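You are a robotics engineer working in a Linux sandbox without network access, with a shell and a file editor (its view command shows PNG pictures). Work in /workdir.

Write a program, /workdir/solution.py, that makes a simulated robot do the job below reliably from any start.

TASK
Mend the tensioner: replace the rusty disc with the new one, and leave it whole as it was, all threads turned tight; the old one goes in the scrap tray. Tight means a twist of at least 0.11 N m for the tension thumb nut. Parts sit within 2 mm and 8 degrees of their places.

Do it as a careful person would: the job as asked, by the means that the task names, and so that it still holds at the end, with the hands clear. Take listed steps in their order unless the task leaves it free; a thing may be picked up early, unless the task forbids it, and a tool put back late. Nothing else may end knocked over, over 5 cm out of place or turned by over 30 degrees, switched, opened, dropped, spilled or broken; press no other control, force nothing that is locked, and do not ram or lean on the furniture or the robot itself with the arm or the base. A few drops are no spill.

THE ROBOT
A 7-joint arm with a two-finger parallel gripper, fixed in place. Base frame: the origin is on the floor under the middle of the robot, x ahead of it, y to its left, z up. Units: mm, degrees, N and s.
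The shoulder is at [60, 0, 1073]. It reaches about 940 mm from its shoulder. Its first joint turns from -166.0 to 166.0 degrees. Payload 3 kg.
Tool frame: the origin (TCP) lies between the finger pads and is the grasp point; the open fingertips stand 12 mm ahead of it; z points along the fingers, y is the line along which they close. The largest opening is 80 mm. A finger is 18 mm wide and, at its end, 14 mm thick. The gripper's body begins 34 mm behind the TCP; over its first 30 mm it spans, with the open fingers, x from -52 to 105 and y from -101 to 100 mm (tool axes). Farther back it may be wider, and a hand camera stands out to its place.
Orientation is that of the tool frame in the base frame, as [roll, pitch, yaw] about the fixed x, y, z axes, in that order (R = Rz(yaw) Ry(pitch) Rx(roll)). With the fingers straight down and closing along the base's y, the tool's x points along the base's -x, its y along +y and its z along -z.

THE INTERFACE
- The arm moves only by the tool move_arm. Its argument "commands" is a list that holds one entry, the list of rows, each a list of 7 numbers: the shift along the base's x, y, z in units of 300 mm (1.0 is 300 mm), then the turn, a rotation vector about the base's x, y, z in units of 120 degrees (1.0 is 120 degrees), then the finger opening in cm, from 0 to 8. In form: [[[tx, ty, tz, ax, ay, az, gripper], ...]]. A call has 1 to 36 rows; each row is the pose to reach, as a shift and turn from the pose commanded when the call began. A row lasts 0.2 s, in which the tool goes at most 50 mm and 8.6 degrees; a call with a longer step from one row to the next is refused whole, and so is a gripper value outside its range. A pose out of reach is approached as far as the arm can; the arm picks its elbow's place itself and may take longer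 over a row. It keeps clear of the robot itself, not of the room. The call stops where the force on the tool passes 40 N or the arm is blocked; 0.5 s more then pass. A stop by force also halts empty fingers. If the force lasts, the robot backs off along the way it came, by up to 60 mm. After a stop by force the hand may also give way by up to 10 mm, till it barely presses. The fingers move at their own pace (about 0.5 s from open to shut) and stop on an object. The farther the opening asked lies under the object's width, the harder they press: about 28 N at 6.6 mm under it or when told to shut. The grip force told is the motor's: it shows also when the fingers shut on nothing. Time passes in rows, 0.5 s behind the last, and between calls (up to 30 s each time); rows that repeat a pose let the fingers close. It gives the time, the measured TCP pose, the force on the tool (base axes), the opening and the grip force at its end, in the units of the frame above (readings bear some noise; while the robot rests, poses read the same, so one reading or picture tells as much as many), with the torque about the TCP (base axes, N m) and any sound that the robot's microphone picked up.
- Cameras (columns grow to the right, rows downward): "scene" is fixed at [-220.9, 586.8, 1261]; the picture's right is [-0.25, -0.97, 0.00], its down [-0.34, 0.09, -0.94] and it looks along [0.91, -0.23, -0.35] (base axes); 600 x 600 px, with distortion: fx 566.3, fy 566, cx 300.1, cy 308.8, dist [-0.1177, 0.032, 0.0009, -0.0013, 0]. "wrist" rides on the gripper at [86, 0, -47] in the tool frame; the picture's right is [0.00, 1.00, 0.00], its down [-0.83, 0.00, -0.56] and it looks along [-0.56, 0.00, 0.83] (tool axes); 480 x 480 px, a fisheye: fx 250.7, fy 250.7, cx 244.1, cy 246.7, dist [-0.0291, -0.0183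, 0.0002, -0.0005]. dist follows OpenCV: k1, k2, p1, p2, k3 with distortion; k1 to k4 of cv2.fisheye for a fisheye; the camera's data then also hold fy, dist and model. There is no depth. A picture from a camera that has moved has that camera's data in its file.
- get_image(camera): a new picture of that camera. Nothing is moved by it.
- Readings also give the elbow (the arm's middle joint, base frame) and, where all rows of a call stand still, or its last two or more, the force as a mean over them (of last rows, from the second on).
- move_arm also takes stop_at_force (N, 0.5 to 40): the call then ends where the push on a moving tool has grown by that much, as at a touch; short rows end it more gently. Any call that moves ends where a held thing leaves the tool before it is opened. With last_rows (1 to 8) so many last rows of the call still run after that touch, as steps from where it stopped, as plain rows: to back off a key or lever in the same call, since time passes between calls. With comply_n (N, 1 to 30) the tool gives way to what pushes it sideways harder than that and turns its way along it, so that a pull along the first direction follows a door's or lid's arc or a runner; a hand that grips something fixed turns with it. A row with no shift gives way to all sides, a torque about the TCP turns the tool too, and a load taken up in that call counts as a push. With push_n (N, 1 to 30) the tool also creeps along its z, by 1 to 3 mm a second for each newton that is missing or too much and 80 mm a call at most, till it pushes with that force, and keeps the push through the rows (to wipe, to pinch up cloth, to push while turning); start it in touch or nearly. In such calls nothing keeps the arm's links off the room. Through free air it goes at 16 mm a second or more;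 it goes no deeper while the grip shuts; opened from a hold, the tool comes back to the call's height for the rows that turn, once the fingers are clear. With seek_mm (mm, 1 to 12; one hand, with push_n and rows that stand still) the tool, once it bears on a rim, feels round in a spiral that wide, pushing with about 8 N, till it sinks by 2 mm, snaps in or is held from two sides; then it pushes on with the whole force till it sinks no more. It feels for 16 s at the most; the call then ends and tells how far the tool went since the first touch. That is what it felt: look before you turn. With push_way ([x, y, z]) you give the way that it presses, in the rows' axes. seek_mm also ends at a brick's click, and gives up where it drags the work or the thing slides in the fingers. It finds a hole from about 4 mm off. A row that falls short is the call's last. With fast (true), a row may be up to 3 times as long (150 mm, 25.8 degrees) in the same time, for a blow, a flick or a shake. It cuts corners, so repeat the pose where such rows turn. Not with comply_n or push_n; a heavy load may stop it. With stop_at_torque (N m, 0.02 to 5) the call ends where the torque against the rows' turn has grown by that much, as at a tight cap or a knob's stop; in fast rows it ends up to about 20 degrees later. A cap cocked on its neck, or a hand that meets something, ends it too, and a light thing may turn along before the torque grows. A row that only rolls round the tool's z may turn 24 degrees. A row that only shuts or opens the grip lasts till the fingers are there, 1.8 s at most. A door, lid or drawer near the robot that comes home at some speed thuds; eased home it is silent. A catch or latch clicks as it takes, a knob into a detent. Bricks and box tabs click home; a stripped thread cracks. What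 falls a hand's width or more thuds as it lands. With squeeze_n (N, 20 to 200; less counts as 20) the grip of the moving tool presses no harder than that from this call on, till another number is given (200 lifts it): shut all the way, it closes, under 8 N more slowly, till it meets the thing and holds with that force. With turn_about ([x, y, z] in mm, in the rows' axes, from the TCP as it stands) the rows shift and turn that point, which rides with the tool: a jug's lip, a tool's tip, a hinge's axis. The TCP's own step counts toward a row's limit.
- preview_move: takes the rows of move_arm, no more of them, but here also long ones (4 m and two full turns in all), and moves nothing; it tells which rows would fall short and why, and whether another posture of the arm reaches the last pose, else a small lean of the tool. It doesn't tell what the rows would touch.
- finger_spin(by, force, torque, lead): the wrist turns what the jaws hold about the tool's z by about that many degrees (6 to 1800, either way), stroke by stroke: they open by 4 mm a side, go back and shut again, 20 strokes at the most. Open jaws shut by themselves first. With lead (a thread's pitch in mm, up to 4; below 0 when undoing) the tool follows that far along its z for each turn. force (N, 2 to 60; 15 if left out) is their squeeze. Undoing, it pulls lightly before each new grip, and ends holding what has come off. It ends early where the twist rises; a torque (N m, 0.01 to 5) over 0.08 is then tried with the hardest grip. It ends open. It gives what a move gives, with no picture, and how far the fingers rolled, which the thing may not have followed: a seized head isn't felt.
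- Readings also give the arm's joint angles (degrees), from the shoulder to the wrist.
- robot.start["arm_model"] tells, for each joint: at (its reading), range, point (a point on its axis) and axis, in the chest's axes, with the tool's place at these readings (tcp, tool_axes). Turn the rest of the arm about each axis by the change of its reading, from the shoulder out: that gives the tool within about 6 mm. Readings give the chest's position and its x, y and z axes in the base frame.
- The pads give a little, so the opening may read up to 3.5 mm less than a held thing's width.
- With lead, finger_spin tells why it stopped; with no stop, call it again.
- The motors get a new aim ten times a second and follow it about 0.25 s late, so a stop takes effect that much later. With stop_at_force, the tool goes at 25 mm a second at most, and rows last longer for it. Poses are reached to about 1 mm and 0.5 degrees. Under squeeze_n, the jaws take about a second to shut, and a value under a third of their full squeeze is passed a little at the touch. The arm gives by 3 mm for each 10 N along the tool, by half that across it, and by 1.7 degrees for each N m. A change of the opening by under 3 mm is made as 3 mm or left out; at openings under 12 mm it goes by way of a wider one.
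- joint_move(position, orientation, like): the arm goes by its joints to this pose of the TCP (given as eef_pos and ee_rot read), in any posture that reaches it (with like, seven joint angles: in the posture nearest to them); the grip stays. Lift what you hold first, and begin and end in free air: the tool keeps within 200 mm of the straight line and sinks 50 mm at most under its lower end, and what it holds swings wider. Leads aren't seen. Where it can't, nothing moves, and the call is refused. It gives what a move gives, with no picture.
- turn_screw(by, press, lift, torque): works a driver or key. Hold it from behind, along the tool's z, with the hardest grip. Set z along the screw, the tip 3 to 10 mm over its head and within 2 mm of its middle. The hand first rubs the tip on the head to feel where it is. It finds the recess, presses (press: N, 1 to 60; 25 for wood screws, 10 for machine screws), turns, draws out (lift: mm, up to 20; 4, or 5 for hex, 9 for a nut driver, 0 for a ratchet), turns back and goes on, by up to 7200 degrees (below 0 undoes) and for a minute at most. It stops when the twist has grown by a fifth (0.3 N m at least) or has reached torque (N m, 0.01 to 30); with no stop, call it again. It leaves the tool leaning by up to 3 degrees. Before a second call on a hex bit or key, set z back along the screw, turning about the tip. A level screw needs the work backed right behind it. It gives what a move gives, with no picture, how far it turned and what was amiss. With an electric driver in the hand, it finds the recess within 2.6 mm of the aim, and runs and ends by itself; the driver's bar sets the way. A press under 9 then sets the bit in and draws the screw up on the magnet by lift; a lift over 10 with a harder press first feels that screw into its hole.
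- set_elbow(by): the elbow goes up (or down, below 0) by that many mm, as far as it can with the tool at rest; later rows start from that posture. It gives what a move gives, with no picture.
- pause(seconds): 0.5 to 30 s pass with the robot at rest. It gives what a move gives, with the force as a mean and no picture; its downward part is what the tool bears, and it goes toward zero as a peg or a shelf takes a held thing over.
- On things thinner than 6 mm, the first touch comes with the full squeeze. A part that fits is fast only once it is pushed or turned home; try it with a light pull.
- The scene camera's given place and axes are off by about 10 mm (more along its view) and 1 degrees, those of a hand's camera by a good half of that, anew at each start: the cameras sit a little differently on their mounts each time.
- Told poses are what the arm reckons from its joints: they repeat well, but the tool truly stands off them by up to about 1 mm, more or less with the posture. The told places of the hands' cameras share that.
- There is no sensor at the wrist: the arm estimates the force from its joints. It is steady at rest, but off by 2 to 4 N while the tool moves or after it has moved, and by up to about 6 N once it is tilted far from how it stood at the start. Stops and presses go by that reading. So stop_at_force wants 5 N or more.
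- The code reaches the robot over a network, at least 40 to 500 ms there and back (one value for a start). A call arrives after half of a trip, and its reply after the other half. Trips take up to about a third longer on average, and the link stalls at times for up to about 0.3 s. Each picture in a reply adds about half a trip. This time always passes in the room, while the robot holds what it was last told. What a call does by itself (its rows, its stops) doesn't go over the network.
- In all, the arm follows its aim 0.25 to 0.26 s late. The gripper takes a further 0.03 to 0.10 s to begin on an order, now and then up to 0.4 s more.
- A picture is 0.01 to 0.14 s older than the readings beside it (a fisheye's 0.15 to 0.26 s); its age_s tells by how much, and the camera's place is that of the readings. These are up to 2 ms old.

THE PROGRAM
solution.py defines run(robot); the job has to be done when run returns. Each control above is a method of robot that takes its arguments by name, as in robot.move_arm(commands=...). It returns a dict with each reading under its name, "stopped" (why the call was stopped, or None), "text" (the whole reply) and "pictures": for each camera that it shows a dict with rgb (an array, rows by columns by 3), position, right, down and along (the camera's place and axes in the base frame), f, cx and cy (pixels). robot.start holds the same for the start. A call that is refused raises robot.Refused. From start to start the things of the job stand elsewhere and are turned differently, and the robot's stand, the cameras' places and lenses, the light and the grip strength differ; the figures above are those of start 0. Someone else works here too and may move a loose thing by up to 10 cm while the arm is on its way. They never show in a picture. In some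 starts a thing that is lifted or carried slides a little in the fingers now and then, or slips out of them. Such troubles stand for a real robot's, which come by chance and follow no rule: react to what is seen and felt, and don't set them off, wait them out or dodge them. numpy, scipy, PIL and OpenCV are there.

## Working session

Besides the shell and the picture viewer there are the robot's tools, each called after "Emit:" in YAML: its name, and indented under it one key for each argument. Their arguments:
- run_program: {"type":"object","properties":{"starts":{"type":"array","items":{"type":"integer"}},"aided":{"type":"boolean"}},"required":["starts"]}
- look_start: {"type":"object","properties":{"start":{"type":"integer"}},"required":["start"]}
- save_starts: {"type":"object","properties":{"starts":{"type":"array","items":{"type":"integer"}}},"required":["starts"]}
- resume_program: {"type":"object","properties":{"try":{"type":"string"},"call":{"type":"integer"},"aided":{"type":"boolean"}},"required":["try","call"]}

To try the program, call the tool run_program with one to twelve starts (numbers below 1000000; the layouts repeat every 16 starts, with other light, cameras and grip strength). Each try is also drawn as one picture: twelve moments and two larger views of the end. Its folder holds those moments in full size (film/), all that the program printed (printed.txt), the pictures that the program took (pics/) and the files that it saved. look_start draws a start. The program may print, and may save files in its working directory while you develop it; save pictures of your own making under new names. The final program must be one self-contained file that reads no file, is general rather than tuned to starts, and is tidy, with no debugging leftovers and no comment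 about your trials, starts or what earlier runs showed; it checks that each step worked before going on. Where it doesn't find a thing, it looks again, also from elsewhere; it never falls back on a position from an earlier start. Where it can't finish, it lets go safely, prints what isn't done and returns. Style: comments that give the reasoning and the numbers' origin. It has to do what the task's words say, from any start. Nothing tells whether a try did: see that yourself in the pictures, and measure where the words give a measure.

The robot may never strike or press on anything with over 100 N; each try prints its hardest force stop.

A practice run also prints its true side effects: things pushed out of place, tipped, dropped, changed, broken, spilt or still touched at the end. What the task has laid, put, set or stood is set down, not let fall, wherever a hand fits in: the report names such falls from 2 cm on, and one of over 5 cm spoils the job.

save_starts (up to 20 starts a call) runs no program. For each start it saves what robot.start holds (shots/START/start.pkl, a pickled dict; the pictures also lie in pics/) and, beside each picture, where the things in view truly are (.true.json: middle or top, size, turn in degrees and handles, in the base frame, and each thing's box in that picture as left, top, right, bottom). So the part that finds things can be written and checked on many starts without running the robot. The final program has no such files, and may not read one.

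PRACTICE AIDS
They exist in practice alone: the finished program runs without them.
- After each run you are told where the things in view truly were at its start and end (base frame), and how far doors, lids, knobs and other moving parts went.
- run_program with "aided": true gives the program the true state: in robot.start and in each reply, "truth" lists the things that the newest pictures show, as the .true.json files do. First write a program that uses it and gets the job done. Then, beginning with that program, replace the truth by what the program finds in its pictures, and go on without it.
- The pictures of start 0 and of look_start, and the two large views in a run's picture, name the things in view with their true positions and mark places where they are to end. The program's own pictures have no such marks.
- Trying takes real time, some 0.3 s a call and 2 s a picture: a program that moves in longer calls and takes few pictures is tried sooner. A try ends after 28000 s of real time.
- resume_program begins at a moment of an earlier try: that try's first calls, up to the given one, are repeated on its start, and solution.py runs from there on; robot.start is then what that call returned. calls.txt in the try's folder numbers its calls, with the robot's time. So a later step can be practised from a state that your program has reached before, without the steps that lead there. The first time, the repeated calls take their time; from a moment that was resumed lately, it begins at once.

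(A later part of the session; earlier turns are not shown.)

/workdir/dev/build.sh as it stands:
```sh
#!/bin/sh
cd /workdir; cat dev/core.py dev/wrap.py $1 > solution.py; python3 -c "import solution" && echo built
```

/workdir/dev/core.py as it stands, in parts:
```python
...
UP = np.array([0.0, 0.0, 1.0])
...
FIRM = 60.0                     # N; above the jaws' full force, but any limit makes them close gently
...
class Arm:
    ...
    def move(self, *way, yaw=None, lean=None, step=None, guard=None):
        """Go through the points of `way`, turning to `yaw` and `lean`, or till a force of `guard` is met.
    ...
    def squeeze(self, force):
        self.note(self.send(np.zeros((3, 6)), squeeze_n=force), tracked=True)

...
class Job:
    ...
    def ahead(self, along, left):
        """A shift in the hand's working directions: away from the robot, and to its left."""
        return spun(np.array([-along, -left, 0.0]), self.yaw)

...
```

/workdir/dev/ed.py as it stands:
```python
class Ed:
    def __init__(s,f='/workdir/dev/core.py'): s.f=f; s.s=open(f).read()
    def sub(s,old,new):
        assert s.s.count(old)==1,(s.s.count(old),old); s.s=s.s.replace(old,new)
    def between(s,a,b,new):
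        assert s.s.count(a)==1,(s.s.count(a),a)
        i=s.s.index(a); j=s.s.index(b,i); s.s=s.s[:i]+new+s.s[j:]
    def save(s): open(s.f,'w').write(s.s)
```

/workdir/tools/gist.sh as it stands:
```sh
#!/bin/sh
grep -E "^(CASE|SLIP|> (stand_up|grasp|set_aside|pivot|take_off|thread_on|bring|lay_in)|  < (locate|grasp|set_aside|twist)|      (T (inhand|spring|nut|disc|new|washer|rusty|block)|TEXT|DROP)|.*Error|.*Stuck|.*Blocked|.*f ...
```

```bash
cd /workdir; d=$(ls -d runs/0*_start40 | tail -1); echo $d; sh tools/gist.sh $d 170 | grep -v -E "grasp|set_aside|stand_up" | tail -n +8 | sed -E 's/t=[0-9.]+ move_a//; s/ r=\[[^]]*\] ez=[0-9]+//' | head -100
```

```text
runs/030_start40
 < locate [329.7 655.8 820.7] tilt 0 head 0 match 0.99
CASE new disc
 T inhand disc [ -1. -0.9 -12.3 0. ]
 T disc [329. 654. 842.] yaw -45.0 tilt 0
> pivot new disc -21.00
 T inhand disc [ -3.5 -4.8 -11.5 21. ]
 T disc [503. 644. 949.] yaw -45.0 tilt 21
 T inhand disc [ 3.1 3. -12. 25. ]
 T disc [514. 656. 936.] yaw -44.0 tilt 25
 #27  14 {'stop_at_force': 25} p=[512.0, 654.8, 945.3] w=29.4 F=[2.9, 2.4, 17.2] Tz=0.21 
 T inhand disc [ 3. 2.2 -12.3 18. ]
 T inhand disc [ 3.5 2.3 -12.1 16. ]
 T inhand disc [ -3.6 -5. -10.7 29. ]
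 T inhand disc [ 5.1 0.3 -11.5 29. ]
 T inhand disc [12.2 3.1 -2. 83. ]
 T disc [505. 468. 843.] yaw 105.0 tilt 83
 T disc [522. 472. 822.] yaw 104.0 tilt 0
 < locate [522.7 473. 820.7] tilt 180 head 0 match 0.74
CASE new disc
 T inhand disc [ -0.6 -0.8 -12.2 0. ]
 T disc [522. 472. 842.] yaw 103.0 tilt 0
> pivot new disc -21.00
 T disc [519. 469. 949.] yaw 102.0 tilt 20
 T inhand disc [ -3. -4.2 -11.6 20. ]
 T disc [510. 652. 949.] yaw 103.0 tilt 26
 T disc [515. 657. 937.] yaw 103.0 tilt 26
 #73  14 {'stop_at_force': 25} p=[512.1, 654.5, 935.6] w=29.8 F=[1.2, 5.1, 4.4] Tz=0.04 
 T disc [516. 657. 923.] yaw 103.0 tilt 25
 T disc [514. 656. 942.] yaw 103.0 tilt 27
 T inhand disc [ -3. -4.8 -11.7 73. ]
 T inhand disc [ 5. 0.7 -11.7 73. ]
 T new2 [505. 468. 908.] yaw -54.0 tilt 127
 T inhand new2 [ 12.2 2.7 -2.6 127. ]
 T new2 [497. 466. 822.] yaw -42.0 tilt 180
 < locate [497.7 467.5 820.7] tilt 0 head 0 match 0.82
CASE good disc
 T inhand new2 [ -0.7 -1.5 -9.9 180. ]
> pivot good disc 0
 T inhand new2 [ 2.1 1.2 -9.9 155. ]
 #109  19 {'stop_at_force': 25} p=[513.8, 655.7, 931.1] w=29.4 F=[1.1, 2.5, 3.3] Tz=0.38 
 T inhand new2 [ 3.2 2.3 -11.1 141. ]
 #111  3 p=[512.4, 655.9, 957.3] w=22.6 F=[-0.1, 2.1, 0.8] Tz=-0.14 stopped in row 3: the held thing left the tool; the comm
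 T disc [596. 602. 825.] yaw 42.0 tilt 14
SLIP
 T disc [597. 602. 822.] yaw 42.0 tilt 0
```

```bash
cd /workdir; export OMP_NUM_THREADS=1
cat > /tmp/e.py <<'EOF'
import sys; sys.path.insert(0,'/workdir/dev')
from ed import Ed
e=Ed()
e.sub('''        self.arm.squeeze(FIRM)
        self.arm.move(level + 20 * UP)
''','''        self.arm.move(self.arm.aim + 2 * UP + self.ahead(6, 0), step=3)     # off the post, whose thread could catch it
        self.arm.squeeze(FIRM)
''')
e.save()
EOF
python3 /tmp/e.py; sh dev/build.sh dev/x_drop.py
```

```text
built
```

Emit:
run_program:
  starts: [16,19,20,21,22,23,24,25,26,28,29,30]
  aided: true

```text
start 16: the program ran to its end; ended at 956 s after 382 calls; force stops 0; side effects: none; picture: runs/031_start16/film.png
truly, at the start (base frame, mm): disc middle [426.0, 670.0, 842.0], turned -45.0 degrees; disc middle [541.0, 612.0, 889.0], turned -45.0 degrees; release washer middle [541.0, 612.0, 895.0], turned -45.0 degrees; beehive spring middle [541.0, 612.0, 907.0], turned -45.0 degrees; tension thumb nut middle [541.0, 612.0, 923.0], turned -45.0 degrees; rusty disc middle [541.0, 612.0, 884.0], turned -45.0 degrees; scrap tray top [581.0, 445.0, 824.0], turned -65.0 degrees; scrap tray middle [581.0, 445.0, 832.0], turned -65.0 degrees
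truly, at the end (base frame, mm): disc middle [541.0, 612.0, 884.0], turned -45.0 degrees; disc middle [541.0, 612.0, 889.0], turned -46.0 degrees; release washer middle [541.0, 611.0, 895.0], turned -44.0 degrees; beehive spring middle [541.0, 612.0, 907.0], turned -45.0 degrees; tension thumb nut middle [541.0, 612.0, 923.0], turned -62.0 degrees; rusty disc middle [582.0, 446.0, 826.0], turned -45.0 degrees; scrap tray top [581.0, 446.0, 824.0], turned -65.0 degrees; tensioner block middle [541.0, 612.0, 874.0], turned -45.0 degrees; scrap tray middle [581.0, 446.0, 832.0], turned -65.0 degrees; pegboard middle [407.0, 732.0, 833.0], turned -45.0 degrees; belt pack middle [778.0, 665.0, 875.0], turned -39.0 degrees; belt pack middle [778.0, 665.0, 853.0], turned -42.0 degrees; belt pack middle [778.0, 665.0, 831.0], turned -45.0 degrees; polythene tube middle [354.0, 919.0, 820.0], its own corners [[230.0, 902.0, 820.0], [336.0, 795.0, 820.0], [477.0, 937.0, 820.0], [371.0, 1043.0, 820.0]], 100% lying open; belt pack middle [905.0, 537.0, 831.0], turned -49.0 degrees
The good disc slipped out of the fingers.
The good disc slipped out of the fingers.
The washer slipped out of the fingers.
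The thumb nut slipped out of the fingers.
Done: the new disc is in, the nut is tight and the rusty disc lies in the tray.

start 19: the program ran to its end; ended at 938 s after 396 calls; force stops 0; side effects: none; picture: runs/031_start19/film.png
truly, at the start (base frame, mm): disc middle [426.0, 528.0, 842.0], turned -45.0 degrees; disc middle [541.0, 470.0, 889.0], turned -45.0 degrees; release washer middle [541.0, 470.0, 895.0], turned -45.0 degrees; beehive spring middle [541.0, 470.0, 907.0], turned -45.0 degrees; tension thumb nut middle [541.0, 470.0, 923.0], turned -45.0 degrees; rusty disc middle [541.0, 470.0, 884.0], turned -45.0 degrees; scrap tray top [689.0, 361.0, 824.0], turned -41.0 degrees
truly, at the end (base frame, mm): disc middle [541.0, 470.0, 884.0], turned -45.0 degrees; disc middle [541.0, 470.0, 889.0], turned -46.0 degrees; release washer middle [541.0, 470.0, 895.0], turned -70.0 degrees; beehive spring middle [541.0, 469.0, 907.0], turned -45.0 degrees; tension thumb nut middle [541.0, 470.0, 923.0], turned -62.0 degrees; rusty disc middle [685.0, 371.0, 826.0], turned -51.0 degrees; scrap tray top [690.0, 361.0, 824.0], turned -41.0 degrees; tensioner block middle [541.0, 470.0, 874.0], turned -45.0 degrees; pegboard middle [407.0, 590.0, 833.0], turned -45.0 degrees; scrap tray middle [690.0, 361.0, 832.0], turned -41.0 degrees; belt pack middle [778.0, 523.0, 875.0], turned -39.0 degrees; belt pack middle [778.0, 523.0, 853.0], turned -42.0 degrees; belt pack middle [778.0, 523.0, 831.0], turned -45.0 degrees; polythene tube middle [354.0, 778.0, 820.0], its own corners [[230.0, 760.0, 820.0], [336.0, 654.0, 820.0], [477.0, 795.0, 820.0], [371.0, 902.0, 820.0]], 100% lying open; belt pack middle [905.0, 396.0, 831.0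], turned -49.0 degrees
The washer slipped out of the fingers.
The good disc slipped out of the fingers.
Done: the new disc is in, the nut is tight and the rusty disc lies in the tray.

start 20: the program ran to its end; ended at 951 s after 511 calls; force stops 0; side effects: tension disc rusty was dropped, not set down; picture: runs/031_start20/film.png
truly, at the start (base frame, mm): disc middle [462.0, 564.0, 842.0], turned -45.0 degrees; disc middle [576.0, 506.0, 889.0], turned -45.0 degrees; release washer middle [576.0, 506.0, 895.0], turned -45.0 degrees; beehive spring middle [576.0, 506.0, 907.0], turned -45.0 degrees; tension thumb nut middle [576.0, 506.0, 923.0], turned -45.0 degrees; rusty disc middle [576.0, 506.0, 884.0], turned -45.0 degrees; scrap tray top [685.0, 406.0, 824.0], turned -71.0 degrees
truly, at the end (base frame, mm): disc middle [462.0, 564.0, 842.0], turned -45.0 degrees; disc middle [505.0, 378.0, 822.0], turned 169.0 degrees; release washer middle [449.0, 477.0, 823.0], turned -45.0 degrees; beehive spring middle [561.0, 406.0, 829.0], turned -45.0 degrees; tension thumb nut middle [511.0, 442.0, 827.0], turned -44.0 degrees; rusty disc middle [649.0, 418.0, 837.0], turned 70.0 degrees; scrap tray top [685.0, 406.0, 824.0], turned -71.0 degrees; pegboard middle [442.0, 626.0, 833.0], turned -45.0 degrees; polythene tube middle [389.0, 813.0, 820.0], its own corners [[265.0, 795.0, 820.0], [371.0, 689.0, 820.0], [513.0, 831.0, 820.0], [407.0, 937.0, 820.0]], 100% lying open; tensioner block middle [576.0, 505.0, 874.0], turned -45.0 degrees
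The good disc slipped out of the fingers.
The good disc slipped out of the fingers.
The good disc slipped out of the fingers.
The rusty disc slipped out of the fingers.
Stopped: the rusty disc can't be found, or won't go where it should.  Not done: lay the rusty disc in the scrap tray; fit the new disc; fit the good disc; fit the washer; fit the spring; screw the thumb nut on tight.

start 21: the program ran to its end; ended at 2181 s after 1044 calls; force stops 0; side effects: none; picture: runs/031_start21/film.png
truly, at the start (base frame, mm): disc middle [426.0, 599.0, 842.0], turned -45.0 degrees; disc middle [541.0, 541.0, 889.0], turned -45.0 degrees; release washer middle [541.0, 541.0, 895.0], turned -45.0 degrees; beehive spring middle [541.0, 541.0, 907.0], turned -45.0 degrees; tension thumb nut middle [541.0, 541.0, 923.0], turned -45.0 degrees; rusty disc middle [541.0, 541.0, 884.0], turned -45.0 degrees; scrap tray top [605.0, 372.0, 824.0], turned -66.0 degrees; pegboard middle [407.0, 661.0, 833.0], turned -45.0 degrees; tensioner block middle [541.0, 541.0, 874.0], turned -45.0 degrees
truly, at the end (base frame, mm): 
The spring slipped out of the fingers.
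The good disc slipped out of the fingers.
The good disc slipped out of the fingers.
The new disc slipped out of the fingers.
The washer slipped out of the fingers.
The washer slipped out of the fingers.
The spring slipped out of the fingers.
Stopped: the spring can't be found, or won't go where it should.  Not done: fit the spring; screw the thumb nut on tight.

start 22: the program ran to its end; ended at 882 s after 363 calls; force stops 1, the hardest at 40 N; side effects: none; picture: runs/031_start22/film.png
truly, at the start (base frame, mm): disc middle [320.0, 634.0, 842.0], turned -45.0 degrees; disc middle [435.0, 576.0, 889.0], turned -45.0 degrees; release washer middle [435.0, 576.0, 895.0], turned -45.0 degrees; beehive spring middle [435.0, 576.0, 907.0], turned -45.0 degrees; tension thumb nut middle [435.0, 576.0, 923.0], turned -45.0 degrees; rusty disc middle [435.0, 576.0, 884.0], turned -45.0 degrees; scrap tray top [579.0, 464.0, 824.0], turned -24.0 degrees; tensioner block middle [435.0, 576.0, 874.0], turned -45.0 degrees; scrap tray middle [579.0, 464.0, 832.0], turned -24.0 degrees
truly, at the end (base frame, mm): disc middle [434.0, 576.0, 884.0], turned -45.0 degrees; disc middle [434.0, 576.0, 889.0], turned -45.0 degrees; release washer middle [434.0, 576.0, 895.0], turned -45.0 degrees; beehive spring middle [434.0, 576.0, 907.0], turned -43.0 degrees; tension thumb nut middle [434.0, 576.0, 923.0], turned -64.0 degrees; rusty disc middle [574.0, 482.0, 826.0], turned -45.0 degrees; scrap tray top [579.0, 464.0, 824.0], turned -24.0 degrees; tensioner block middle [434.0, 576.0, 874.0], turned -44.0 degrees; pegboard middle [300.0, 697.0, 833.0], turned -45.0 degrees; scrap tray middle [579.0, 464.0, 832.0], turned -24.0 degrees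; belt pack middle [672.0, 629.0, 875.0], turned -39.0 degrees; belt pack middle [672.0, 629.0, 853.0], turned -42.0 degrees; belt pack middle [672.0, 629.0, 831.0], turned -45.0 degrees; polythene tube middle [247.0, 884.0, 820.0], its own corners [[124.0, 866.0, 820.0], [230.0, 760.0, 820.0], [371.0, 902.0, 820.0], [265.0, 1008.0, 820.0]], 100% lying open; belt pack middle [799.0, 502.0, 831.0], turned -49.0 degrees
The washer slipped out of the fingers.
The spring slipped out of the fingers.
The thumb nut slipped out of the fingers.
Done: the new disc is in, the nut is tight and the rusty disc lies in the tray.

start 23: the program ran to its end; ended at 943 s after 343 calls; force stops 0; side effects: none; picture: runs/031_start23/film.png
truly, at the start (base frame, mm): disc middle [391.0, 634.0, 842.0], turned -45.0 degrees; disc middle [506.0, 576.0, 889.0], turned -45.0 degrees; release washer middle [506.0, 576.0, 895.0], turned -45.0 degrees; beehive spring middle [506.0, 576.0, 907.0], turned -45.0 degrees; tension thumb nut middle [506.0, 576.0, 923.0], turned -45.0 degrees; rusty disc middle [506.0, 576.0, 884.0], turned -45.0 degrees; scrap tray top [584.0, 469.0, 824.0], turned -71.0 degrees; scrap tray middle [584.0, 469.0, 832.0], turned -71.0 degrees; tensioner leaflet middle [816.0, 226.0, 953.0], turned -45.0 degrees
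truly, at the end (base frame, mm): disc middle [506.0, 576.0, 884.0], turned -46.0 degrees; disc middle [506.0, 576.0, 889.0], turned -45.0 degrees; release washer middle [506.0, 576.0, 895.0], turned -45.0 degrees; beehive spring middle [506.0, 576.0, 907.0], turned -47.0 degrees; tension thumb nut middle [506.0, 576.0, 923.0], turned -63.0 degrees; rusty disc middle [587.0, 469.0, 826.0], turned -45.0 degrees; scrap tray top [586.0, 468.0, 824.0], turned -71.0 degrees; tensioner block middle [506.0, 576.0, 874.0], turned -45.0 degrees; scrap tray middle [586.0, 468.0, 832.0], turned -71.0 degrees; pegboard middle [371.0, 697.0, 833.0], turned -45.0 degrees; belt pack middle [742.0, 629.0, 875.0], turned -39.0 degrees; belt pack middle [742.0, 629.0, 853.0], turned -42.0 degrees; belt pack middle [742.0, 629.0, 831.0], turned -45.0 degrees; polythene tube middle [318.0, 884.0, 820.0], its own corners [[194.0, 866.0, 820.0], [301.0, 760.0, 820.0], [442.0, 902.0, 820.0], [336.0, 1008.0, 820.0]], 100% lying open; belt pack middle [870.0, 502.0, 831.0], turned -49.0 degrees
The good disc slipped out of the fingers.
Done: the new disc is in, the nut is tight and the rusty disc lies in the tray.

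start 24: the program ran to its end; ended at 927 s after 361 calls; force stops 1, the hardest at 40 N; side effects: none; picture: runs/031_start24/film.png
truly, at the start (base frame, mm): disc middle [391.0, 705.0, 842.0], turned -45.0 degrees; disc middle [506.0, 647.0, 889.0], turned -45.0 degrees; release washer middle [506.0, 647.0, 895.0], turned -45.0 degrees; beehive spring middle [506.0, 647.0, 907.0], turned -45.0 degrees; tension thumb nut middle [506.0, 647.0, 923.0], turned -45.0 degrees; rusty disc middle [506.0, 647.0, 884.0], turned -45.0 degrees; scrap tray top [566.0, 525.0, 824.0], turned -47.0 degrees
truly, at the end (base frame, mm): 
The thumb nut slipped out of the fingers.
The new disc slipped out of the fingers.
The good disc slipped out of the fingers.
Done: the new disc is in, the nut is tight and the rusty disc lies in the tray.

start 25: the program ran to its end; ended at 1274 s after 699 calls; force stops 0; side effects: none; picture: runs/031_start25/film.png
truly, at the start (base frame, mm): disc middle [391.0, 493.0, 842.0], turned -45.0 degrees; disc middle [506.0, 435.0, 889.0], turned -45.0 degrees; release washer middle [506.0, 435.0, 895.0], turned -45.0 degrees; beehive spring middle [506.0, 435.0, 907.0], turned -45.0 degrees; tension thumb nut middle [506.0, 435.0, 923.0], turned -45.0 degrees; rusty disc middle [506.0, 435.0, 884.0], turned -45.0 degrees; scrap tray top [528.0, 256.0, 824.0], turned -33.0 degrees; pegboard middle [371.0, 555.0, 833.0], turned -45.0 degrees; polythene tube middle [318.0, 742.0, 820.0], its own corners [[194.0, 725.0, 820.0], [301.0, 619.0, 820.0], [442.0, 760.0, 820.0], [336.0, 866.0, 820.0]], 100% lying open
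truly, at the end (base frame, mm): disc middle [506.0, 435.0, 884.0], turned -45.0 degrees; disc middle [467.0, 428.0, 848.0], turned -45.0 degrees; release washer middle [519.0, 548.0, 823.0], turned -43.0 degrees; beehive spring middle [457.0, 343.0, 829.0], turned -45.0 degrees; tension thumb nut middle [428.0, 399.0, 827.0], turned -45.0 degrees; rusty disc middle [529.0, 256.0, 826.0], turned -45.0 degrees; scrap tray top [528.0, 256.0, 824.0], turned -33.0 degrees; tensioner block middle [506.0, 435.0, 874.0], turned -45.0 degrees; pegboard middle [371.0, 555.0, 833.0], turned -45.0 degrees; scrap tray middle [528.0, 256.0, 832.0], turned -33.0 degrees; belt pack middle [742.0, 488.0, 875.0], turned -39.0 degrees; belt pack middle [742.0, 488.0, 853.0], turned -42.0 degrees; belt pack middle [742.0, 488.0, 831.0], turned -45.0 degrees; polythene tube middle [318.0, 742.0, 820.0], its own corners [[194.0, 725.0, 820.0], [301.0, 619.0, 820.0], [442.0, 760.0, 820.0], [336.0, 866.0, 820.0]], 100% lying open
The washer slipped out of the fingers.
The washer slipped out of the fingers.
The good disc slipped out of the fingers.
The good disc slipped out of the fingers.
Stopped: the good disc can't be found, or won't go where it should.  Not done: fit the good disc; fit the washer; fit the spring; screw the thumb nut on tight.

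start 26: the program ran to its end; ended at 1145 s after 469 calls; force stops 0; side effects: none; picture: runs/031_start26/film.png
truly, at the start (base frame, mm): disc middle [462.0, 493.0, 842.0], turned -45.0 degrees; disc middle [576.0, 435.0, 889.0], turned -45.0 degrees; release washer middle [576.0, 435.0, 895.0], turned -45.0 degrees; beehive spring middle [576.0, 435.0, 907.0], turned -45.0 degrees; tension thumb nut middle [576.0, 435.0, 923.0], turned -45.0 degrees; rusty disc middle [576.0, 435.0, 884.0], turned -45.0 degrees; scrap tray top [494.0, 363.0, 824.0], turned -132.0 degrees; tensioner leaflet middle [795.0, 147.0, 953.0], turned -43.0 degrees
truly, at the end (base frame, mm): disc middle [462.0, 493.0, 842.0], turned -45.0 degrees; disc middle [576.0, 435.0, 889.0], turned -45.0 degrees; release washer middle [577.0, 435.0, 895.0], turned -45.0 degrees; beehive spring middle [503.0, 444.0, 828.0], turned -114.0 degrees; tension thumb nut middle [406.0, 420.0, 827.0], turned -45.0 degrees; rusty disc middle [576.0, 435.0, 884.0], turned -45.0 degrees; scrap tray top [494.0, 363.0, 824.0], turned -132.0 degrees; tensioner block middle [576.0, 435.0, 874.0], turned -45.0 degrees; scrap tray middle [494.0, 363.0, 832.0], turned -132.0 degrees; pegboard middle [442.0, 555.0, 833.0], turned -45.0 degrees; belt pack middle [813.0, 488.0, 875.0], turned -39.0 degrees; belt pack middle [813.0, 488.0, 853.0], turned -42.0 degrees; belt pack middle [813.0, 488.0, 831.0], turned -45.0 degrees; polythene tube middle [389.0, 742.0, 820.0], its own corners [[265.0, 725.0, 820.0], [371.0, 619.0, 820.0], [513.0, 760.0, 820.0], [407.0, 866.0, 820.0]], 100% lying open
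The spring slipped out of the fingers.
The spring slipped out of the fingers.
The spring slipped out of the fingers.
Stopped: the spring can't be found, or won't go where it should.  Not done: take off the spring; take off the washer; take off the good disc; lay the rusty disc in the scrap tray; fit the new disc; fit the good disc; fit the washer; fit the spring; screw the thumb nut on tight.

start 28: the program ran to its end; ended at 900 s after 343 calls; force stops 0; side effects: none; picture: runs/031_start28/film.png
truly, at the start (base frame, mm): disc middle [462.0, 634.0, 842.0], turned -45.0 degrees; disc middle [576.0, 576.0, 889.0], turned -45.0 degrees; release washer middle [576.0, 576.0, 895.0], turned -45.0 degrees; beehive spring middle [576.0, 576.0, 907.0], turned -45.0 degrees; tension thumb nut middle [576.0, 576.0, 923.0], turned -45.0 degrees; rusty disc middle [576.0, 576.0, 884.0], turned -45.0 degrees; scrap tray top [637.0, 429.0, 824.0], turned -35.0 degrees
truly, at the end (base frame, mm): 
The good disc slipped out of the fingers.
Done: the new disc is in, the nut is tight and the rusty disc lies in the tray.

start 29: the program ran to its end; ended at 1122 s after 404 calls; force stops 0; side effects: none; picture: runs/031_start29/film.png
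truly, at the start (base frame, mm): disc middle [391.0, 705.0, 842.0], turned -45.0 degrees; disc middle [506.0, 647.0, 889.0], turned -45.0 degrees; release washer middle [506.0, 647.0, 895.0], turned -45.0 degrees; beehive spring middle [506.0, 647.0, 907.0], turned -45.0 degrees; tension thumb nut middle [506.0, 647.0, 923.0], turned -45.0 degrees; rusty disc middle [506.0, 647.0, 884.0], turned -45.0 degrees; scrap tray top [599.0, 473.0, 824.0], turned -50.0 degrees
truly, at the end (base frame, mm): disc middle [506.0, 646.0, 884.0], turned -45.0 degrees; disc middle [507.0, 646.0, 889.0], turned -1.0 degrees; release washer middle [507.0, 646.0, 895.0], turned 0.0 degrees; beehive spring middle [507.0, 647.0, 907.0], turned 14.0 degrees; tension thumb nut middle [506.0, 646.0, 923.0], turned 129.0 degrees; rusty disc middle [600.0, 473.0, 826.0], turned 1.0 degrees; scrap tray top [599.0, 473.0, 824.0], turned -50.0 degrees; tensioner block middle [506.0, 646.0, 874.0], turned 1.0 degrees; pegboard middle [371.0, 767.0, 833.0], turned -45.0 degrees; scrap tray middle [599.0, 473.0, 832.0], turned -50.0 degrees; belt pack middle [742.0, 700.0, 875.0], turned -39.0 degrees; belt pack middle [742.0, 700.0, 853.0], turned -42.0 degrees; belt pack middle [742.0, 700.0, 831.0], turned -45.0 degrees; polythene tube middle [318.0, 955.0, 820.0], its own corners [[194.0, 937.0, 820.0], [301.0, 831.0, 820.0], [442.0, 972.0, 820.0], [336.0, 1078.0, 820.0]], 100% lying open; belt pack middle [870.0, 573.0, 831.0], turned -49.0 degrees
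The thumb nut slipped out of the fingers.
The good disc slipped out of the fingers.
The spring slipped out of the fingers.
The spring slipped out of the fingers.
The spring slipped out of the fingers.
Done: the new disc is in, the nut is tight and the rusty disc lies in the tray.

start 30: the program ran to its end; ended at 842 s after 407 calls; force stops 0; side effects: none; picture: runs/031_start30/film.png
truly, at the start (base frame, mm): disc middle [497.0, 528.0, 842.0], turned -45.0 degrees; disc middle [612.0, 470.0, 889.0], turned -45.0 degrees; release washer middle [612.0, 470.0, 895.0], turned -45.0 degrees; beehive spring middle [612.0, 470.0, 907.0], turned -45.0 degrees; tension thumb nut middle [612.0, 470.0, 923.0], turned -45.0 degrees; rusty disc middle [612.0, 470.0, 884.0], turned -45.0 degrees; scrap tray top [740.0, 379.0, 824.0], turned -45.0 degrees
truly, at the end (base frame, mm): disc middle [612.0, 470.0, 884.0], turned -45.0 degrees; disc middle [585.0, 417.0, 822.0], turned -55.0 degrees; release washer middle [491.0, 434.0, 823.0], turned -45.0 degrees; beehive spring middle [611.0, 370.0, 829.0], turned -45.0 degrees; tension thumb nut middle [548.0, 406.0, 827.0], turned -46.0 degrees; rusty disc middle [730.0, 387.0, 826.0], turned -45.0 degrees; scrap tray top [740.0, 379.0, 824.0], turned -45.0 degrees; tensioner block middle [612.0, 470.0, 874.0], turned -45.0 degrees; scrap tray middle [740.0, 379.0, 832.0], turned -45.0 degrees; pegboard middle [477.0, 590.0, 833.0], turned -45.0 degrees; belt pack middle [849.0, 523.0, 875.0], turned -39.0 degrees; belt pack middle [849.0, 523.0, 853.0], turned -42.0 degrees; belt pack middle [849.0, 523.0, 831.0], turned -45.0 degrees; belt pack middle [976.0, 396.0, 831.0], turned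 -49.0 degrees
The washer slipped out of the fingers.
The good disc slipped out of the fingers.
Stopped: the good disc can't be found, or won't go where it should.  Not done: fit the good disc; fit the washer; fit the spring; screw the thumb nut on tight.
```

```bash
cd /workdir; ls; ls runs | tail -20; wc -l dev/core.py; cat tools/gist.sh
```

```text
dev
pics
runs
shots
solution.py
start0
tools
view
023_start40
024_start40
025_start40
026_start40
027_start40
028_start40
029_start40
030_start40
031_start16
031_start19
031_start20
031_start21
031_start22
031_start23
031_start24
031_start25
031_start26
031_start28
031_start29
031_start30
1121 dev/core.py
#!/bin/sh
grep -E "^(CASE|SLIP|> (stand_up|grasp|set_aside|pivot|take_off|thread_on|bring|lay_in)|  < (locate|grasp|set_aside|twist)|      (T (inhand|spring|nut|disc|new|washer|rusty|block)|TEXT|DROP)|.*Error|.*Stuck|.*Blocked|.*force.: 2[0-9]|.*passed its limit|.*left the tool)" $1/log.txt | sed -E 's/ +/ /g' | sed -E "s/\[135.*//" | cut -c1-${2:-120}
```

```bash
cd /workdir; sed -n 1,420p dev/core.py
```

```text
"""Mend the thread tensioner: swap its rusty disc for the new one.

From the foot up, the post carries the rusty disc, a good disc, the release
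washer, the spring and the thumb nut.  The nut is spun off, the good parts are
set aside on the bench, the rusty disc is laid in the scrap tray, and the stack
is rebuilt on the new disc and tightened.

Things are found by fitting their outlines to the hand camera's pictures.  That
camera's mount is off by up to 15 mm, so it is first calibrated on the tensioner.
Units: mm, degrees, N.  A pose is (x, y, z of the thing's foot, yaw).
"""
from dataclasses import dataclass

import cv2
import numpy as np
from scipy.ndimage import distance_transform_edt, gaussian_filter1d
from scipy.optimize import least_squares
from scipy.spatial import ConvexHull
from scipy.spatial.transform import Rotation

UP = np.array([0.0, 0.0, 1.0])

# The robot, from its description.
SHOULDER = np.array([60.0, 0.0, 1073.0])
FINGERTIP = 12.0                # ahead of the TCP
PALM = 34.0                     # behind the TCP
# The hand's underside in tool axes, as flats of (x from, x to, half width, distance behind the TCP):
# palm, upper body, the box on its back, the camera, its strut, the wrist.
HAND = [(-20, 20, 101, PALM), (-32, 32, 101, 70), (-52, -31, 18, 35),
        (68, 106, 15, 30), (20, 68, 6, 60), (-52, 62, 70, 107)]
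FIRM = 60.0                     # N; above the jaws' full force, but any limit makes them close gently
TOUCH = 7.0                     # N; the force estimate wanders by up to 5 N

# Heights above the bench, measured on the tensioner and its surroundings.
BENCH = 820.0                   # above the floor; nominal, until the nut has been touched
POST_TIP = 107.0
NUT_TOP = 111.0
THREAD_START = 102.0            # the nut's foot, where its thread takes hold
PITCH = 1.0
TRAY_FLOOR = 4.0
LEVELS = np.array([0.0, 12.0, 20.0, 24.5])  # bench, pegboard, a peg's collar, the block's base
CRUISE = 140.0                  # for the TCP: a held part clears the post by 15 mm
SURVEY = 335.0                  # for the TCP: the fingers clear the standing leaflet by 55 mm
BLOCK_SIZE, TRAY_INSIDE = np.array([90.0, 80.0]), np.array([101.0, 81.0])

# Colours as (log R/G, log B/G), which shade leaves alone.  All but the first are
# differences from the bench's wood, so a camera's colour cast drops out, too.
WOOD_TONE = np.array([0.25, -0.37])
WOOD, GREEN, RED = (0.0, 0.0), (-0.72, 0.2), (0.7, 0.35)
GREY, YELLOW, RUST = (-0.23, 0.34), (0.0, -0.6), (0.3, 0.02)
PALETTE = [WOOD, GREEN, RED, GREY, YELLOW, RUST]
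BLEED = 1.2                     # pixels that a colour edge shifts by, per unit of log brightness across it

# A part that has tipped over is gripped with the hand leaning one way, and let go with it leaning the other.
# The camera, and the box on the hand's back, then come within a few mm of the bench.
LEAN_IN, LEAN_OUT = -21.0, 54.0

PLAY = 12.0                     # how much wider than a part the jaws open to go around it
TRIES = 4


class Stuck(Exception):
    """The job can't go on."""


class Slipped(Exception):
    """The part has left the jaws."""


class Blocked(Stuck):
    """The arm has met something on its way, or the end of its reach."""


# ---------------------------------------------------------------- shapes

def unit(vectors):
    return vectors / np.maximum(np.linalg.norm(vectors, axis=-1, keepdims=True), 1e-9)


def apart(a, b):
    """Distance as seen from above."""
    return np.linalg.norm(a[..., :2] - b[..., :2], axis=-1)


def wrapped(angle, period=360.0):
    return (angle + period / 2) % period - period / 2


def spun(points, yaw):
    c, s = np.cos(np.radians(yaw)), np.sin(np.radians(yaw))
    return points @ np.array([[c, s, 0], [-s, c, 0], [0, 0, 1]])


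def placed(points, pose):
    return spun(points, pose[3]) + pose[:3]


def outside(points, pose, size):
    """How far points lie outside a rectangle; below zero inside it."""
    return (np.abs(spun(points[..., :3] - pose[:3], -pose[3])[..., :2]) - size / 2).max(-1)


def turned(*profile):
    """Points of a round thing, from pairs of radius and height."""
    a = np.linspace(0, 2 * np.pi, 48, endpoint=False)
    return np.concatenate([np.c_[r * np.cos(a), r * np.sin(a), np.full(48, z)] for r, z in profile])


def slab(length, width, *profile):
    """Points of a box with round corners, from pairs of corner radius and height."""
    points = turned(*profile)
    core = np.array([length, width, 0]) / 2 - max(r for r, _ in profile) * (1 - UP)
    return points + np.sign(spun(points, 1)) * core


@dataclass(eq=False)
class Shape:
    """How a convex thing looks."""
    points: np.ndarray
    colour: tuple
    dark: float = 0.0           # how much its being darker than its surroundings counts
    lowest: float = -np.inf     # its outline is too faint to use below this height


@dataclass(eq=False)
class Part:
    name: str
    shapes: dict                # by its tilt in each way that it can lie; 0 is as it sits in the stack
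    width: float                # as the jaws read it
    seat: float                 # its foot in the stack, above the bench
    bite: float                 # fingertips above its foot, so that they miss the part below


def resting(points, colour, dark, tilts):
    """A part's shapes, with its top tipped towards x.  On its side, its foot is the place to grip it at."""
    shapes = {}
    for tilt in tilts:
        tipped = Rotation.from_euler('y', tilt, degrees=True).apply(points)
        low, high = tipped.min(0), tipped.max(0)
        # 4 mm off the middle, so that the pads cover the spring's widest coil.
        shapes[tilt] = Shape(tipped - [(low[0] + high[0]) / 2 - 4 * (0 < tilt < 180), 0, low[2]], colour, dark)
    return shapes


BLOCK = Shape(slab(*BLOCK_SIZE, (3, 0), (3, 21.5), (2.6, 23), (1.5, 24.1), (0.1, 24.5)), GREEN, lowest=20)
TRAY = Shape(slab(109, 89, (5.3, 2), (7, 22)), RED)
DOME_UP, HOLLOW_UP = turned((16.1, 1.5), (9, 5)), turned((16.3, 5))

NUT = Part('thumb nut', resting(turned((5, 0), (12.7, 3), (12.7, 13.3), (11, 15)), GREY, 0.6, (0, 90, 180)),
           24.4, 96, 1.5)
SPRING = Part('spring', resting(turned((9.6, 0), (9.6, 1.5), (5.8, 18)), GREY, 0.2, (0, 102, 180)), 18.5, 78, 1.0)
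WASHER = Part('washer', resting(turned((12.1, 0), (12.1, 6)), YELLOW, 0, (0, 90)), 22.4, 72, 1.0)
DISC = Part('good disc', {0: Shape(HOLLOW_UP, GREY), 180: Shape(DOME_UP, GREY)}, 29.6, 67, 0.7)
RUSTY = Part('rusty disc', {0: Shape(DOME_UP, RUST, 0.3), 180: Shape(HOLLOW_UP, RUST, 0.3)}, 29.6, 62, -0.3)
NEW = Part('new disc', {0: Shape(DOME_UP, GREY), 180: Shape(HOLLOW_UP, GREY)}, 29.6, 62, -0.3)
NUT_ON_POST = Shape(NUT.shapes[0].points + NUT.seat * UP, GREY, 0.6)
TENSIONER = [BLOCK, NUT_ON_POST]


# ---------------------------------------------------------------- seeing

class View:
    """A picture and its camera.  Its tones are the two colour ratios, and log R for brightness."""

    def __init__(self, picture, wood=WOOD_TONE, mount=np.zeros(6)):
        self.camera = picture
        smooth = cv2.GaussianBlur(picture['rgb'].astype(np.float32), (0, 0), 0.6)
        r, g, b = cv2.split(np.log(smooth + 6))     # the offset keeps the grain of black areas down
        self.tones = np.dstack([r - g - wood[0], b - g - wood[1], r]).astype(np.float32)
        self.fisheye = picture.get('model') == 'fisheye'
        self.remount(mount)

    def remount(self, mount):
        """Correct the told place by a shift and a turn in the camera's own axes."""
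        told = np.array([self.camera[axis] for axis in ('right', 'down', 'along')])
        self.eye = self.camera['position'] + mount[:3] @ told
        self.axes = cv2.Rodrigues(np.radians(mount[3:]))[0] @ told

    def project(self, points):
        camera, k = self.camera, self.camera['dist']
        x, y, z = np.moveaxis((points - self.eye) @ self.axes.T, -1, 0)
        off_axis = np.maximum(np.hypot(x, y), 1e-9)
        if self.fisheye:
            angle = np.arctan2(off_axis, z)
            scale = angle * np.polyval([k[3], k[2], k[1], k[0], 1], angle ** 2) / off_axis
        else:                   # only for rough searches, so the tangential terms don't matter
            slope = off_axis / np.maximum(z, 1e-3)
            scale = slope * np.polyval([k[1], k[0], 1], np.minimum(slope, 1) ** 2) / off_axis
        return np.stack([camera['f'] * x * scale + camera['cx'], camera['fy'] * y * scale + camera['cy']], -1)

    def read(self, pixels):
        u, v = np.moveaxis(np.clip(pixels, -9, 9999).astype(np.float32), -1, 0)
        return cv2.remap(self.tones, np.atleast_2d(u), np.atleast_2d(v), cv2.INTER_LINEAR).reshape(*u.shape, 3)

    def shows(self, pixels):
        inside = np.all((pixels >= 0) & (pixels <= np.array(self.tones.shape[1::-1]) - 1), axis=-1)
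        if self.fisheye:        # the lens's circle ends at 1 rad, and the hand fills the picture's lower end
            ray = (pixels - [self.camera['cx'], self.camera['cy']]) / self.camera['f']
            inside &= (np.linalg.norm(ray, axis=-1) < 1) & (ray[..., 1] < 0.17)
        return inside

    def outline(self, shape, pose, count):
        """Evenly spread points of the shape that lie on its outline from here."""
        rays = placed(shape.points, pose) - self.eye
        ahead = unit(rays.mean(0))
        across = unit(np.cross(ahead, self.axes[1]))
        flat = np.c_[rays @ across, rays @ np.cross(ahead, across)] / (rays @ ahead)[:, None]
        corners = ConvexHull(flat).vertices
        loop = np.r_[corners, corners[0]]
        run = np.r_[0, np.cumsum(np.linalg.norm(np.diff(flat[loop], axis=0), axis=1))]
        stations = np.linspace(0, run[-1], count, endpoint=False)
        return np.stack([np.interp(stations, run, c) for c in shape.points[loop].T], -1)

    def edges(self, shape, pose, reach):
        """Search `reach` pixels across the outline for the step from the shape's colour to what is behind it.

        Returns the outline's points, the pixels found, the outward normals, and how many points were tried.
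        """
        points = self.outline(shape, pose, 72)
        pixels = self.project(placed(points, pose))
        normals = unit(np.roll(pixels, -1, 0) - np.roll(pixels, 1, 0))[:, ::-1] * [1, -1]
        normals *= np.sign(np.sum(normals * (pixels - pixels.mean(0))))
        offsets = np.arange(-reach - 2, reach + 2.1, 0.2)
        profiles = self.read(pixels[:, None] + offsets[:, None] * normals[:, None])
        behind = profiles[:, -6:, :2].mean(1)
        contrast = unit(np.c_[shape.colour - behind, np.full(len(points), -shape.dark)])
        likeness = np.einsum('nsk,nk->ns', profiles, contrast)
        fall = -5 * gaussian_filter1d(likeness, 3, axis=1, order=1)[:, 10:-10]      # per pixel
        steepest = fall.argmax(1)
        tried = points[:, 2] > shape.lowest
        # True edges fall by 0.1 to 0.3 a pixel, the grain of the picture by under 0.04.
        good = tried & (fall.max(1) > 0.05) & (steepest > 0) & (steepest < fall.shape[1] - 1)
        # In a blurred edge the brighter side's colour prevails, and eats into the darker side.
        light = profiles @ [-0.5, 0, 1]
        step = np.take_along_axis(light[:, 20:] - light[:, :-20], steepest[:, None], 1)
        found = pixels + (offsets[10 + steepest, None] + BLEED * (1 - shape.dark) * step) * normals
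        return points[good], found[good], normals[good], tried.sum()


def fit(views, shapes, pose, loose, mount=None, reaches=(9, 5, 2.5)):
    """Move the shapes' common pose till their outlines lie on the edges in all views.

    `loose` marks the pose's entries that may change.  Given a `mount`, the camera's is fitted as well.
    Returns the pose, the mount and the share of the outline that matches in the worst view.
    """
    state = np.r_[pose, np.zeros(6) if mount is None else mount]
    free = np.r_[loose, [mount is not None] * 6].astype(bool)

    def misses(matches):
        return [np.sum((view.project(placed(points, state[:4])) - found) * normals, 1)
                for view, points, found, normals, _ in matches]

    def residuals(values, matches):
        state[free] = values
        if mount is not None:
            for view in views:
                view.remount(state[4:])
        # The mount's usual error, 10 mm and 1 degree, holds what the views leave open.
        return np.concatenate(misses(matches) + [state[4:7] / 20, state[7:] / 2])

    for reach in reaches:
        residuals(state[free], [])
        matches = [(view, *view.edges(shape, state[:4], reach)) for view in views for shape in shapes]
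        best = least_squares(residuals, state[free], loss='cauchy', f_scale=reach / 4, max_nfev=12, args=(matches,))
        residuals(best.x, [])
        if np.abs(state[:3] - pose[:3]).max() > 60:     # too few edges to hold it: the fit has run away
            return np.array(pose), state[4:], 0.0
    shares = [np.sum(np.abs(miss) < 1.2) / max(match[4], 1) for miss, match in zip(misses(matches), matches)]
    return state[:4], state[4:], np.reshape(shares, (len(views), -1)).mean(1).min()


class Plan:
    """A view redrawn from straight above, on the level plane through `pose` and along its axes."""

    def __init__(self, view, pose, half=440, cell=2.0):
        self.pose, self.half, self.cell = np.array(pose), half, cell
        x, y = np.meshgrid(*[np.arange(-half, half + cell / 2, cell)] * 2)
        self.points = placed(np.dstack([x, y, 0 * x]), self.pose)
        pixels = view.project(self.points)
        self.seen = view.shows(pixels)
        self.tones = view.read(pixels)[..., :2]
        self.nearest = np.linalg.norm(self.tones[:, :, None] - np.array(PALETTE), axis=-1).argmin(-1)

    def having(self, colour):
        return self.seen & (self.nearest == PALETTE.index(colour))

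    def morphed(self, mask, operation, size):
        kernel = np.ones((2 * int(size / self.cell / 2) + 1,) * 2, np.uint8)
        return cv2.morphologyEx(mask.astype(np.uint8), operation, kernel) > 0

    def patches(self, colour, least, most):
        """Patches of a colour and area, as (pose of the box around it, share of wood in its surroundings)."""
        mask = self.morphed(self.having(colour), cv2.MORPH_OPEN, 6)     # drops the fringes between other colours
        count, labels, stats, _ = cv2.connectedComponentsWithStats(mask.astype(np.uint8))
        found = []
        for label in range(1, count):
            if least < stats[label, cv2.CC_STAT_AREA] * self.cell ** 2 < most:
                patch = labels == label
                middle, sides, yaw = cv2.minAreaRect(self.points[patch][:, :2].astype(np.float32))
                around = self.morphed(patch, cv2.MORPH_DILATE, 50) & ~patch
                pose = np.r_[middle, self.pose[2], yaw + 90 * (sides[1] > sides[0])]
                found.append((pose, self.having(WOOD)[around].mean()))
        return found

    def gaps(self, mask):
        """Distance to the mask, below zero inside it."""
        return (distance_transform_edt(~mask) - distance_transform_edt(mask)) * self.cell

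    def value(self, layer, points):
        cells = (spun(points - self.pose[:3], -self.pose[3])[..., :2] + self.half) / self.cell
        cells = np.clip(np.round(cells).astype(int), 0, len(layer) - 1)
        return layer[cells[..., 1], cells[..., 0]]

    def bare(self):
        """Plain bench.  The pegboard is wooden, too, but 0.1 deeper in colour."""
        tones = cv2.GaussianBlur(self.tones, (0, 0), 4 / self.cell)
        return self.having(WOOD) & (tones @ [0.5, -0.87] < 0.055)

    def bench(self):
        """All behind the bench's front edge, which is the wood's longest border towards the robot."""
        wood = self.morphed(self.seen & (np.linalg.norm(self.tones, axis=-1) < 0.1), cv2.MORPH_OPEN, 20)
        _, labels, stats, _ = cv2.connectedComponentsWithStats(wood.astype(np.uint8))
        wood = self.points[labels == 1 + stats[1:, cv2.CC_STAT_AREA].argmax()][:, :2].astype(np.float32)
        corners = cv2.approxPolyDP(cv2.convexHull(wood), 5, True)[:, 0]
        outward = (np.roll(corners, -1, 0) - corners)[:, ::-1] * [1, -1]
        front = np.argmax(outward @ (SHOULDER - self.pose[:3])[:2])
        return (self.points[..., :2] - corners[front]) @ outward[front] < 0

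    def tall(self, tray):
        """What the hand must stay away from: big things on the bench but block and tray."""
        low = self.having(WOOD) | (self.having(GREEN) & (apart(self.points, self.pose) < 90))
        low |= self.having(RED) & (outside(self.points, tray, TRAY_INSIDE) < 16)
        return self.morphed(self.seen & self.bench() & ~low, cv2.MORPH_OPEN, 50)


def find_box(view, shape, around, half=440):
    """Poses of the things in view that have the colour and size of the block or the tray, likeliest first."""
    top = shape.points[:, 2].max()
    plan = Plan(view, np.r_[around[:2], around[2] + top, 0], half, 3.0)
    area = np.prod(np.ptp(shape.points[:, :2], axis=0))
    patches = sorted(plan.patches(shape.colour, 0.4 * area, 3.5 * area), key=lambda patch: -patch[1])
    # The leaflet's drawings of the block have white paper around them, not wood.
    return [pose - np.r_[top * UP, 0] for pose, wood in patches if wood > 0.2]


def sight_box(view, shapes, around, any_height=False, yaw=None):
    """The pose of the block or the tray, wherever it shows, or None.  Further shapes stand on the first."""
    loose = [1, 1, any_height, 1]
    for rough in find_box(view, shapes[0], around):
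        # The rough outline doesn't tell the long side from the short one, and a wide search may catch a neighbour.
        poses = [fit([view], shapes[:1], np.r_[rough[:3], guess], loose, reaches=(reach, reach / 2, 4))[0]
                 for guess in ([rough[3], rough[3] + 90] if yaw is None else [yaw]) for reach in (14, 6)]
        pose, _, match = max((fit([view], shapes, pose, loose, reaches=(6, 4, 2.5)) for pose in poses),
                             key=lambda result: result[2])
        if match > 0.5:
            return pose
    return None


def rough_mount(views, sightings):
    """The block's pose and the camera's mount, as far as its shift goes.

    Each view alone puts the block off by that shift, which turns with the hand.
    """
    rows = np.concatenate([np.c_[np.eye(3, 2), -view.axes.T] for view in views])
    seen = np.concatenate([pose[:3] - BENCH * UP for pose in sightings])
    found = np.linalg.lstsq(rows, seen, rcond=0.05)[0]
    return np.r_[found[:2], BENCH, sightings[-1][3]], np.r_[found[2:], 0, 0, 0]


@dataclass(eq=False)
class Guess:
    """One way that a part may lie.  On its side, the pose's yaw is where its top points."""
    part: Part
    tilt: int
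    pose: np.ndarray
    match: float = 0.0

    def refine(self, views, reaches, along='xy'):
        loose = [axis in along for axis in 'xyz'] + [0 < self.tilt < 180]
        self.pose, _, self.match = fit(views, [self.part.shapes[self.tilt]], self.pose, loose, reaches=reaches)
        return self.match

    def shading_agrees(self, view):
        """Outlines don't tell the two faces of a steel disc or of the nut apart, but the light on them does."""
        def light(height, radii):
            rings = turned(*[(radius, height) for radius in radii]).reshape(-1, 48, 3)
            return view.read(view.project(rings + self.pose[:3]))[..., 2]

        if self.part in (DISC, NEW):    # the hollow's hub and rim make rings (0.2 and more; the dome under 0.1)
            rings = light(4, np.arange(6, 12.1, 0.5))
            hollow = np.median(np.abs(rings[6:] - 2 * rings[3:-3] + rings[:-6]).mean(0)) > 0.14
            return hollow == (self.part.shapes[self.tilt].points is HOLLOW_UP)
        if self.part is NUT and self.tilt != 90:    # its underside is a cone (0.2; the flat top is even to 0.06)
            return (light(14, (7, 8, 9)).mean(0).std() > 0.12) == (self.tilt == 180)
        return True


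def guesses_at(part, spot):
    return [Guess(part, tilt, np.r_[spot[:3], yaw])
            for tilt in part.shapes for yaw in (range(0, 360, 60) if 0 < tilt < 180 else [0])]


# ---------------------------------------------------------------- moving

def pointing_down(yaw, lean=0.0):
    """At yaw 0 the tool's x, the camera's side, lies along the base's x.  A lean raises that side."""
    return Rotation.from_euler('xyz', [180, -lean, yaw], degrees=True)


def reach_at(height):
    """Radius that the TCP reaches, fingers down: the wrist, 207 above and 88 behind it, reaches 719."""
    return 88 + np.sqrt(719 ** 2 - (height + 207 - SHOULDER[2]) ** 2) - 4


def within_reach(point):
    shrink = min(1, reach_at(point[2]) / apart(point, SHOULDER))
    return np.r_[SHOULDER[:2] + shrink * (point - SHOULDER)[:2], point[2]]
```

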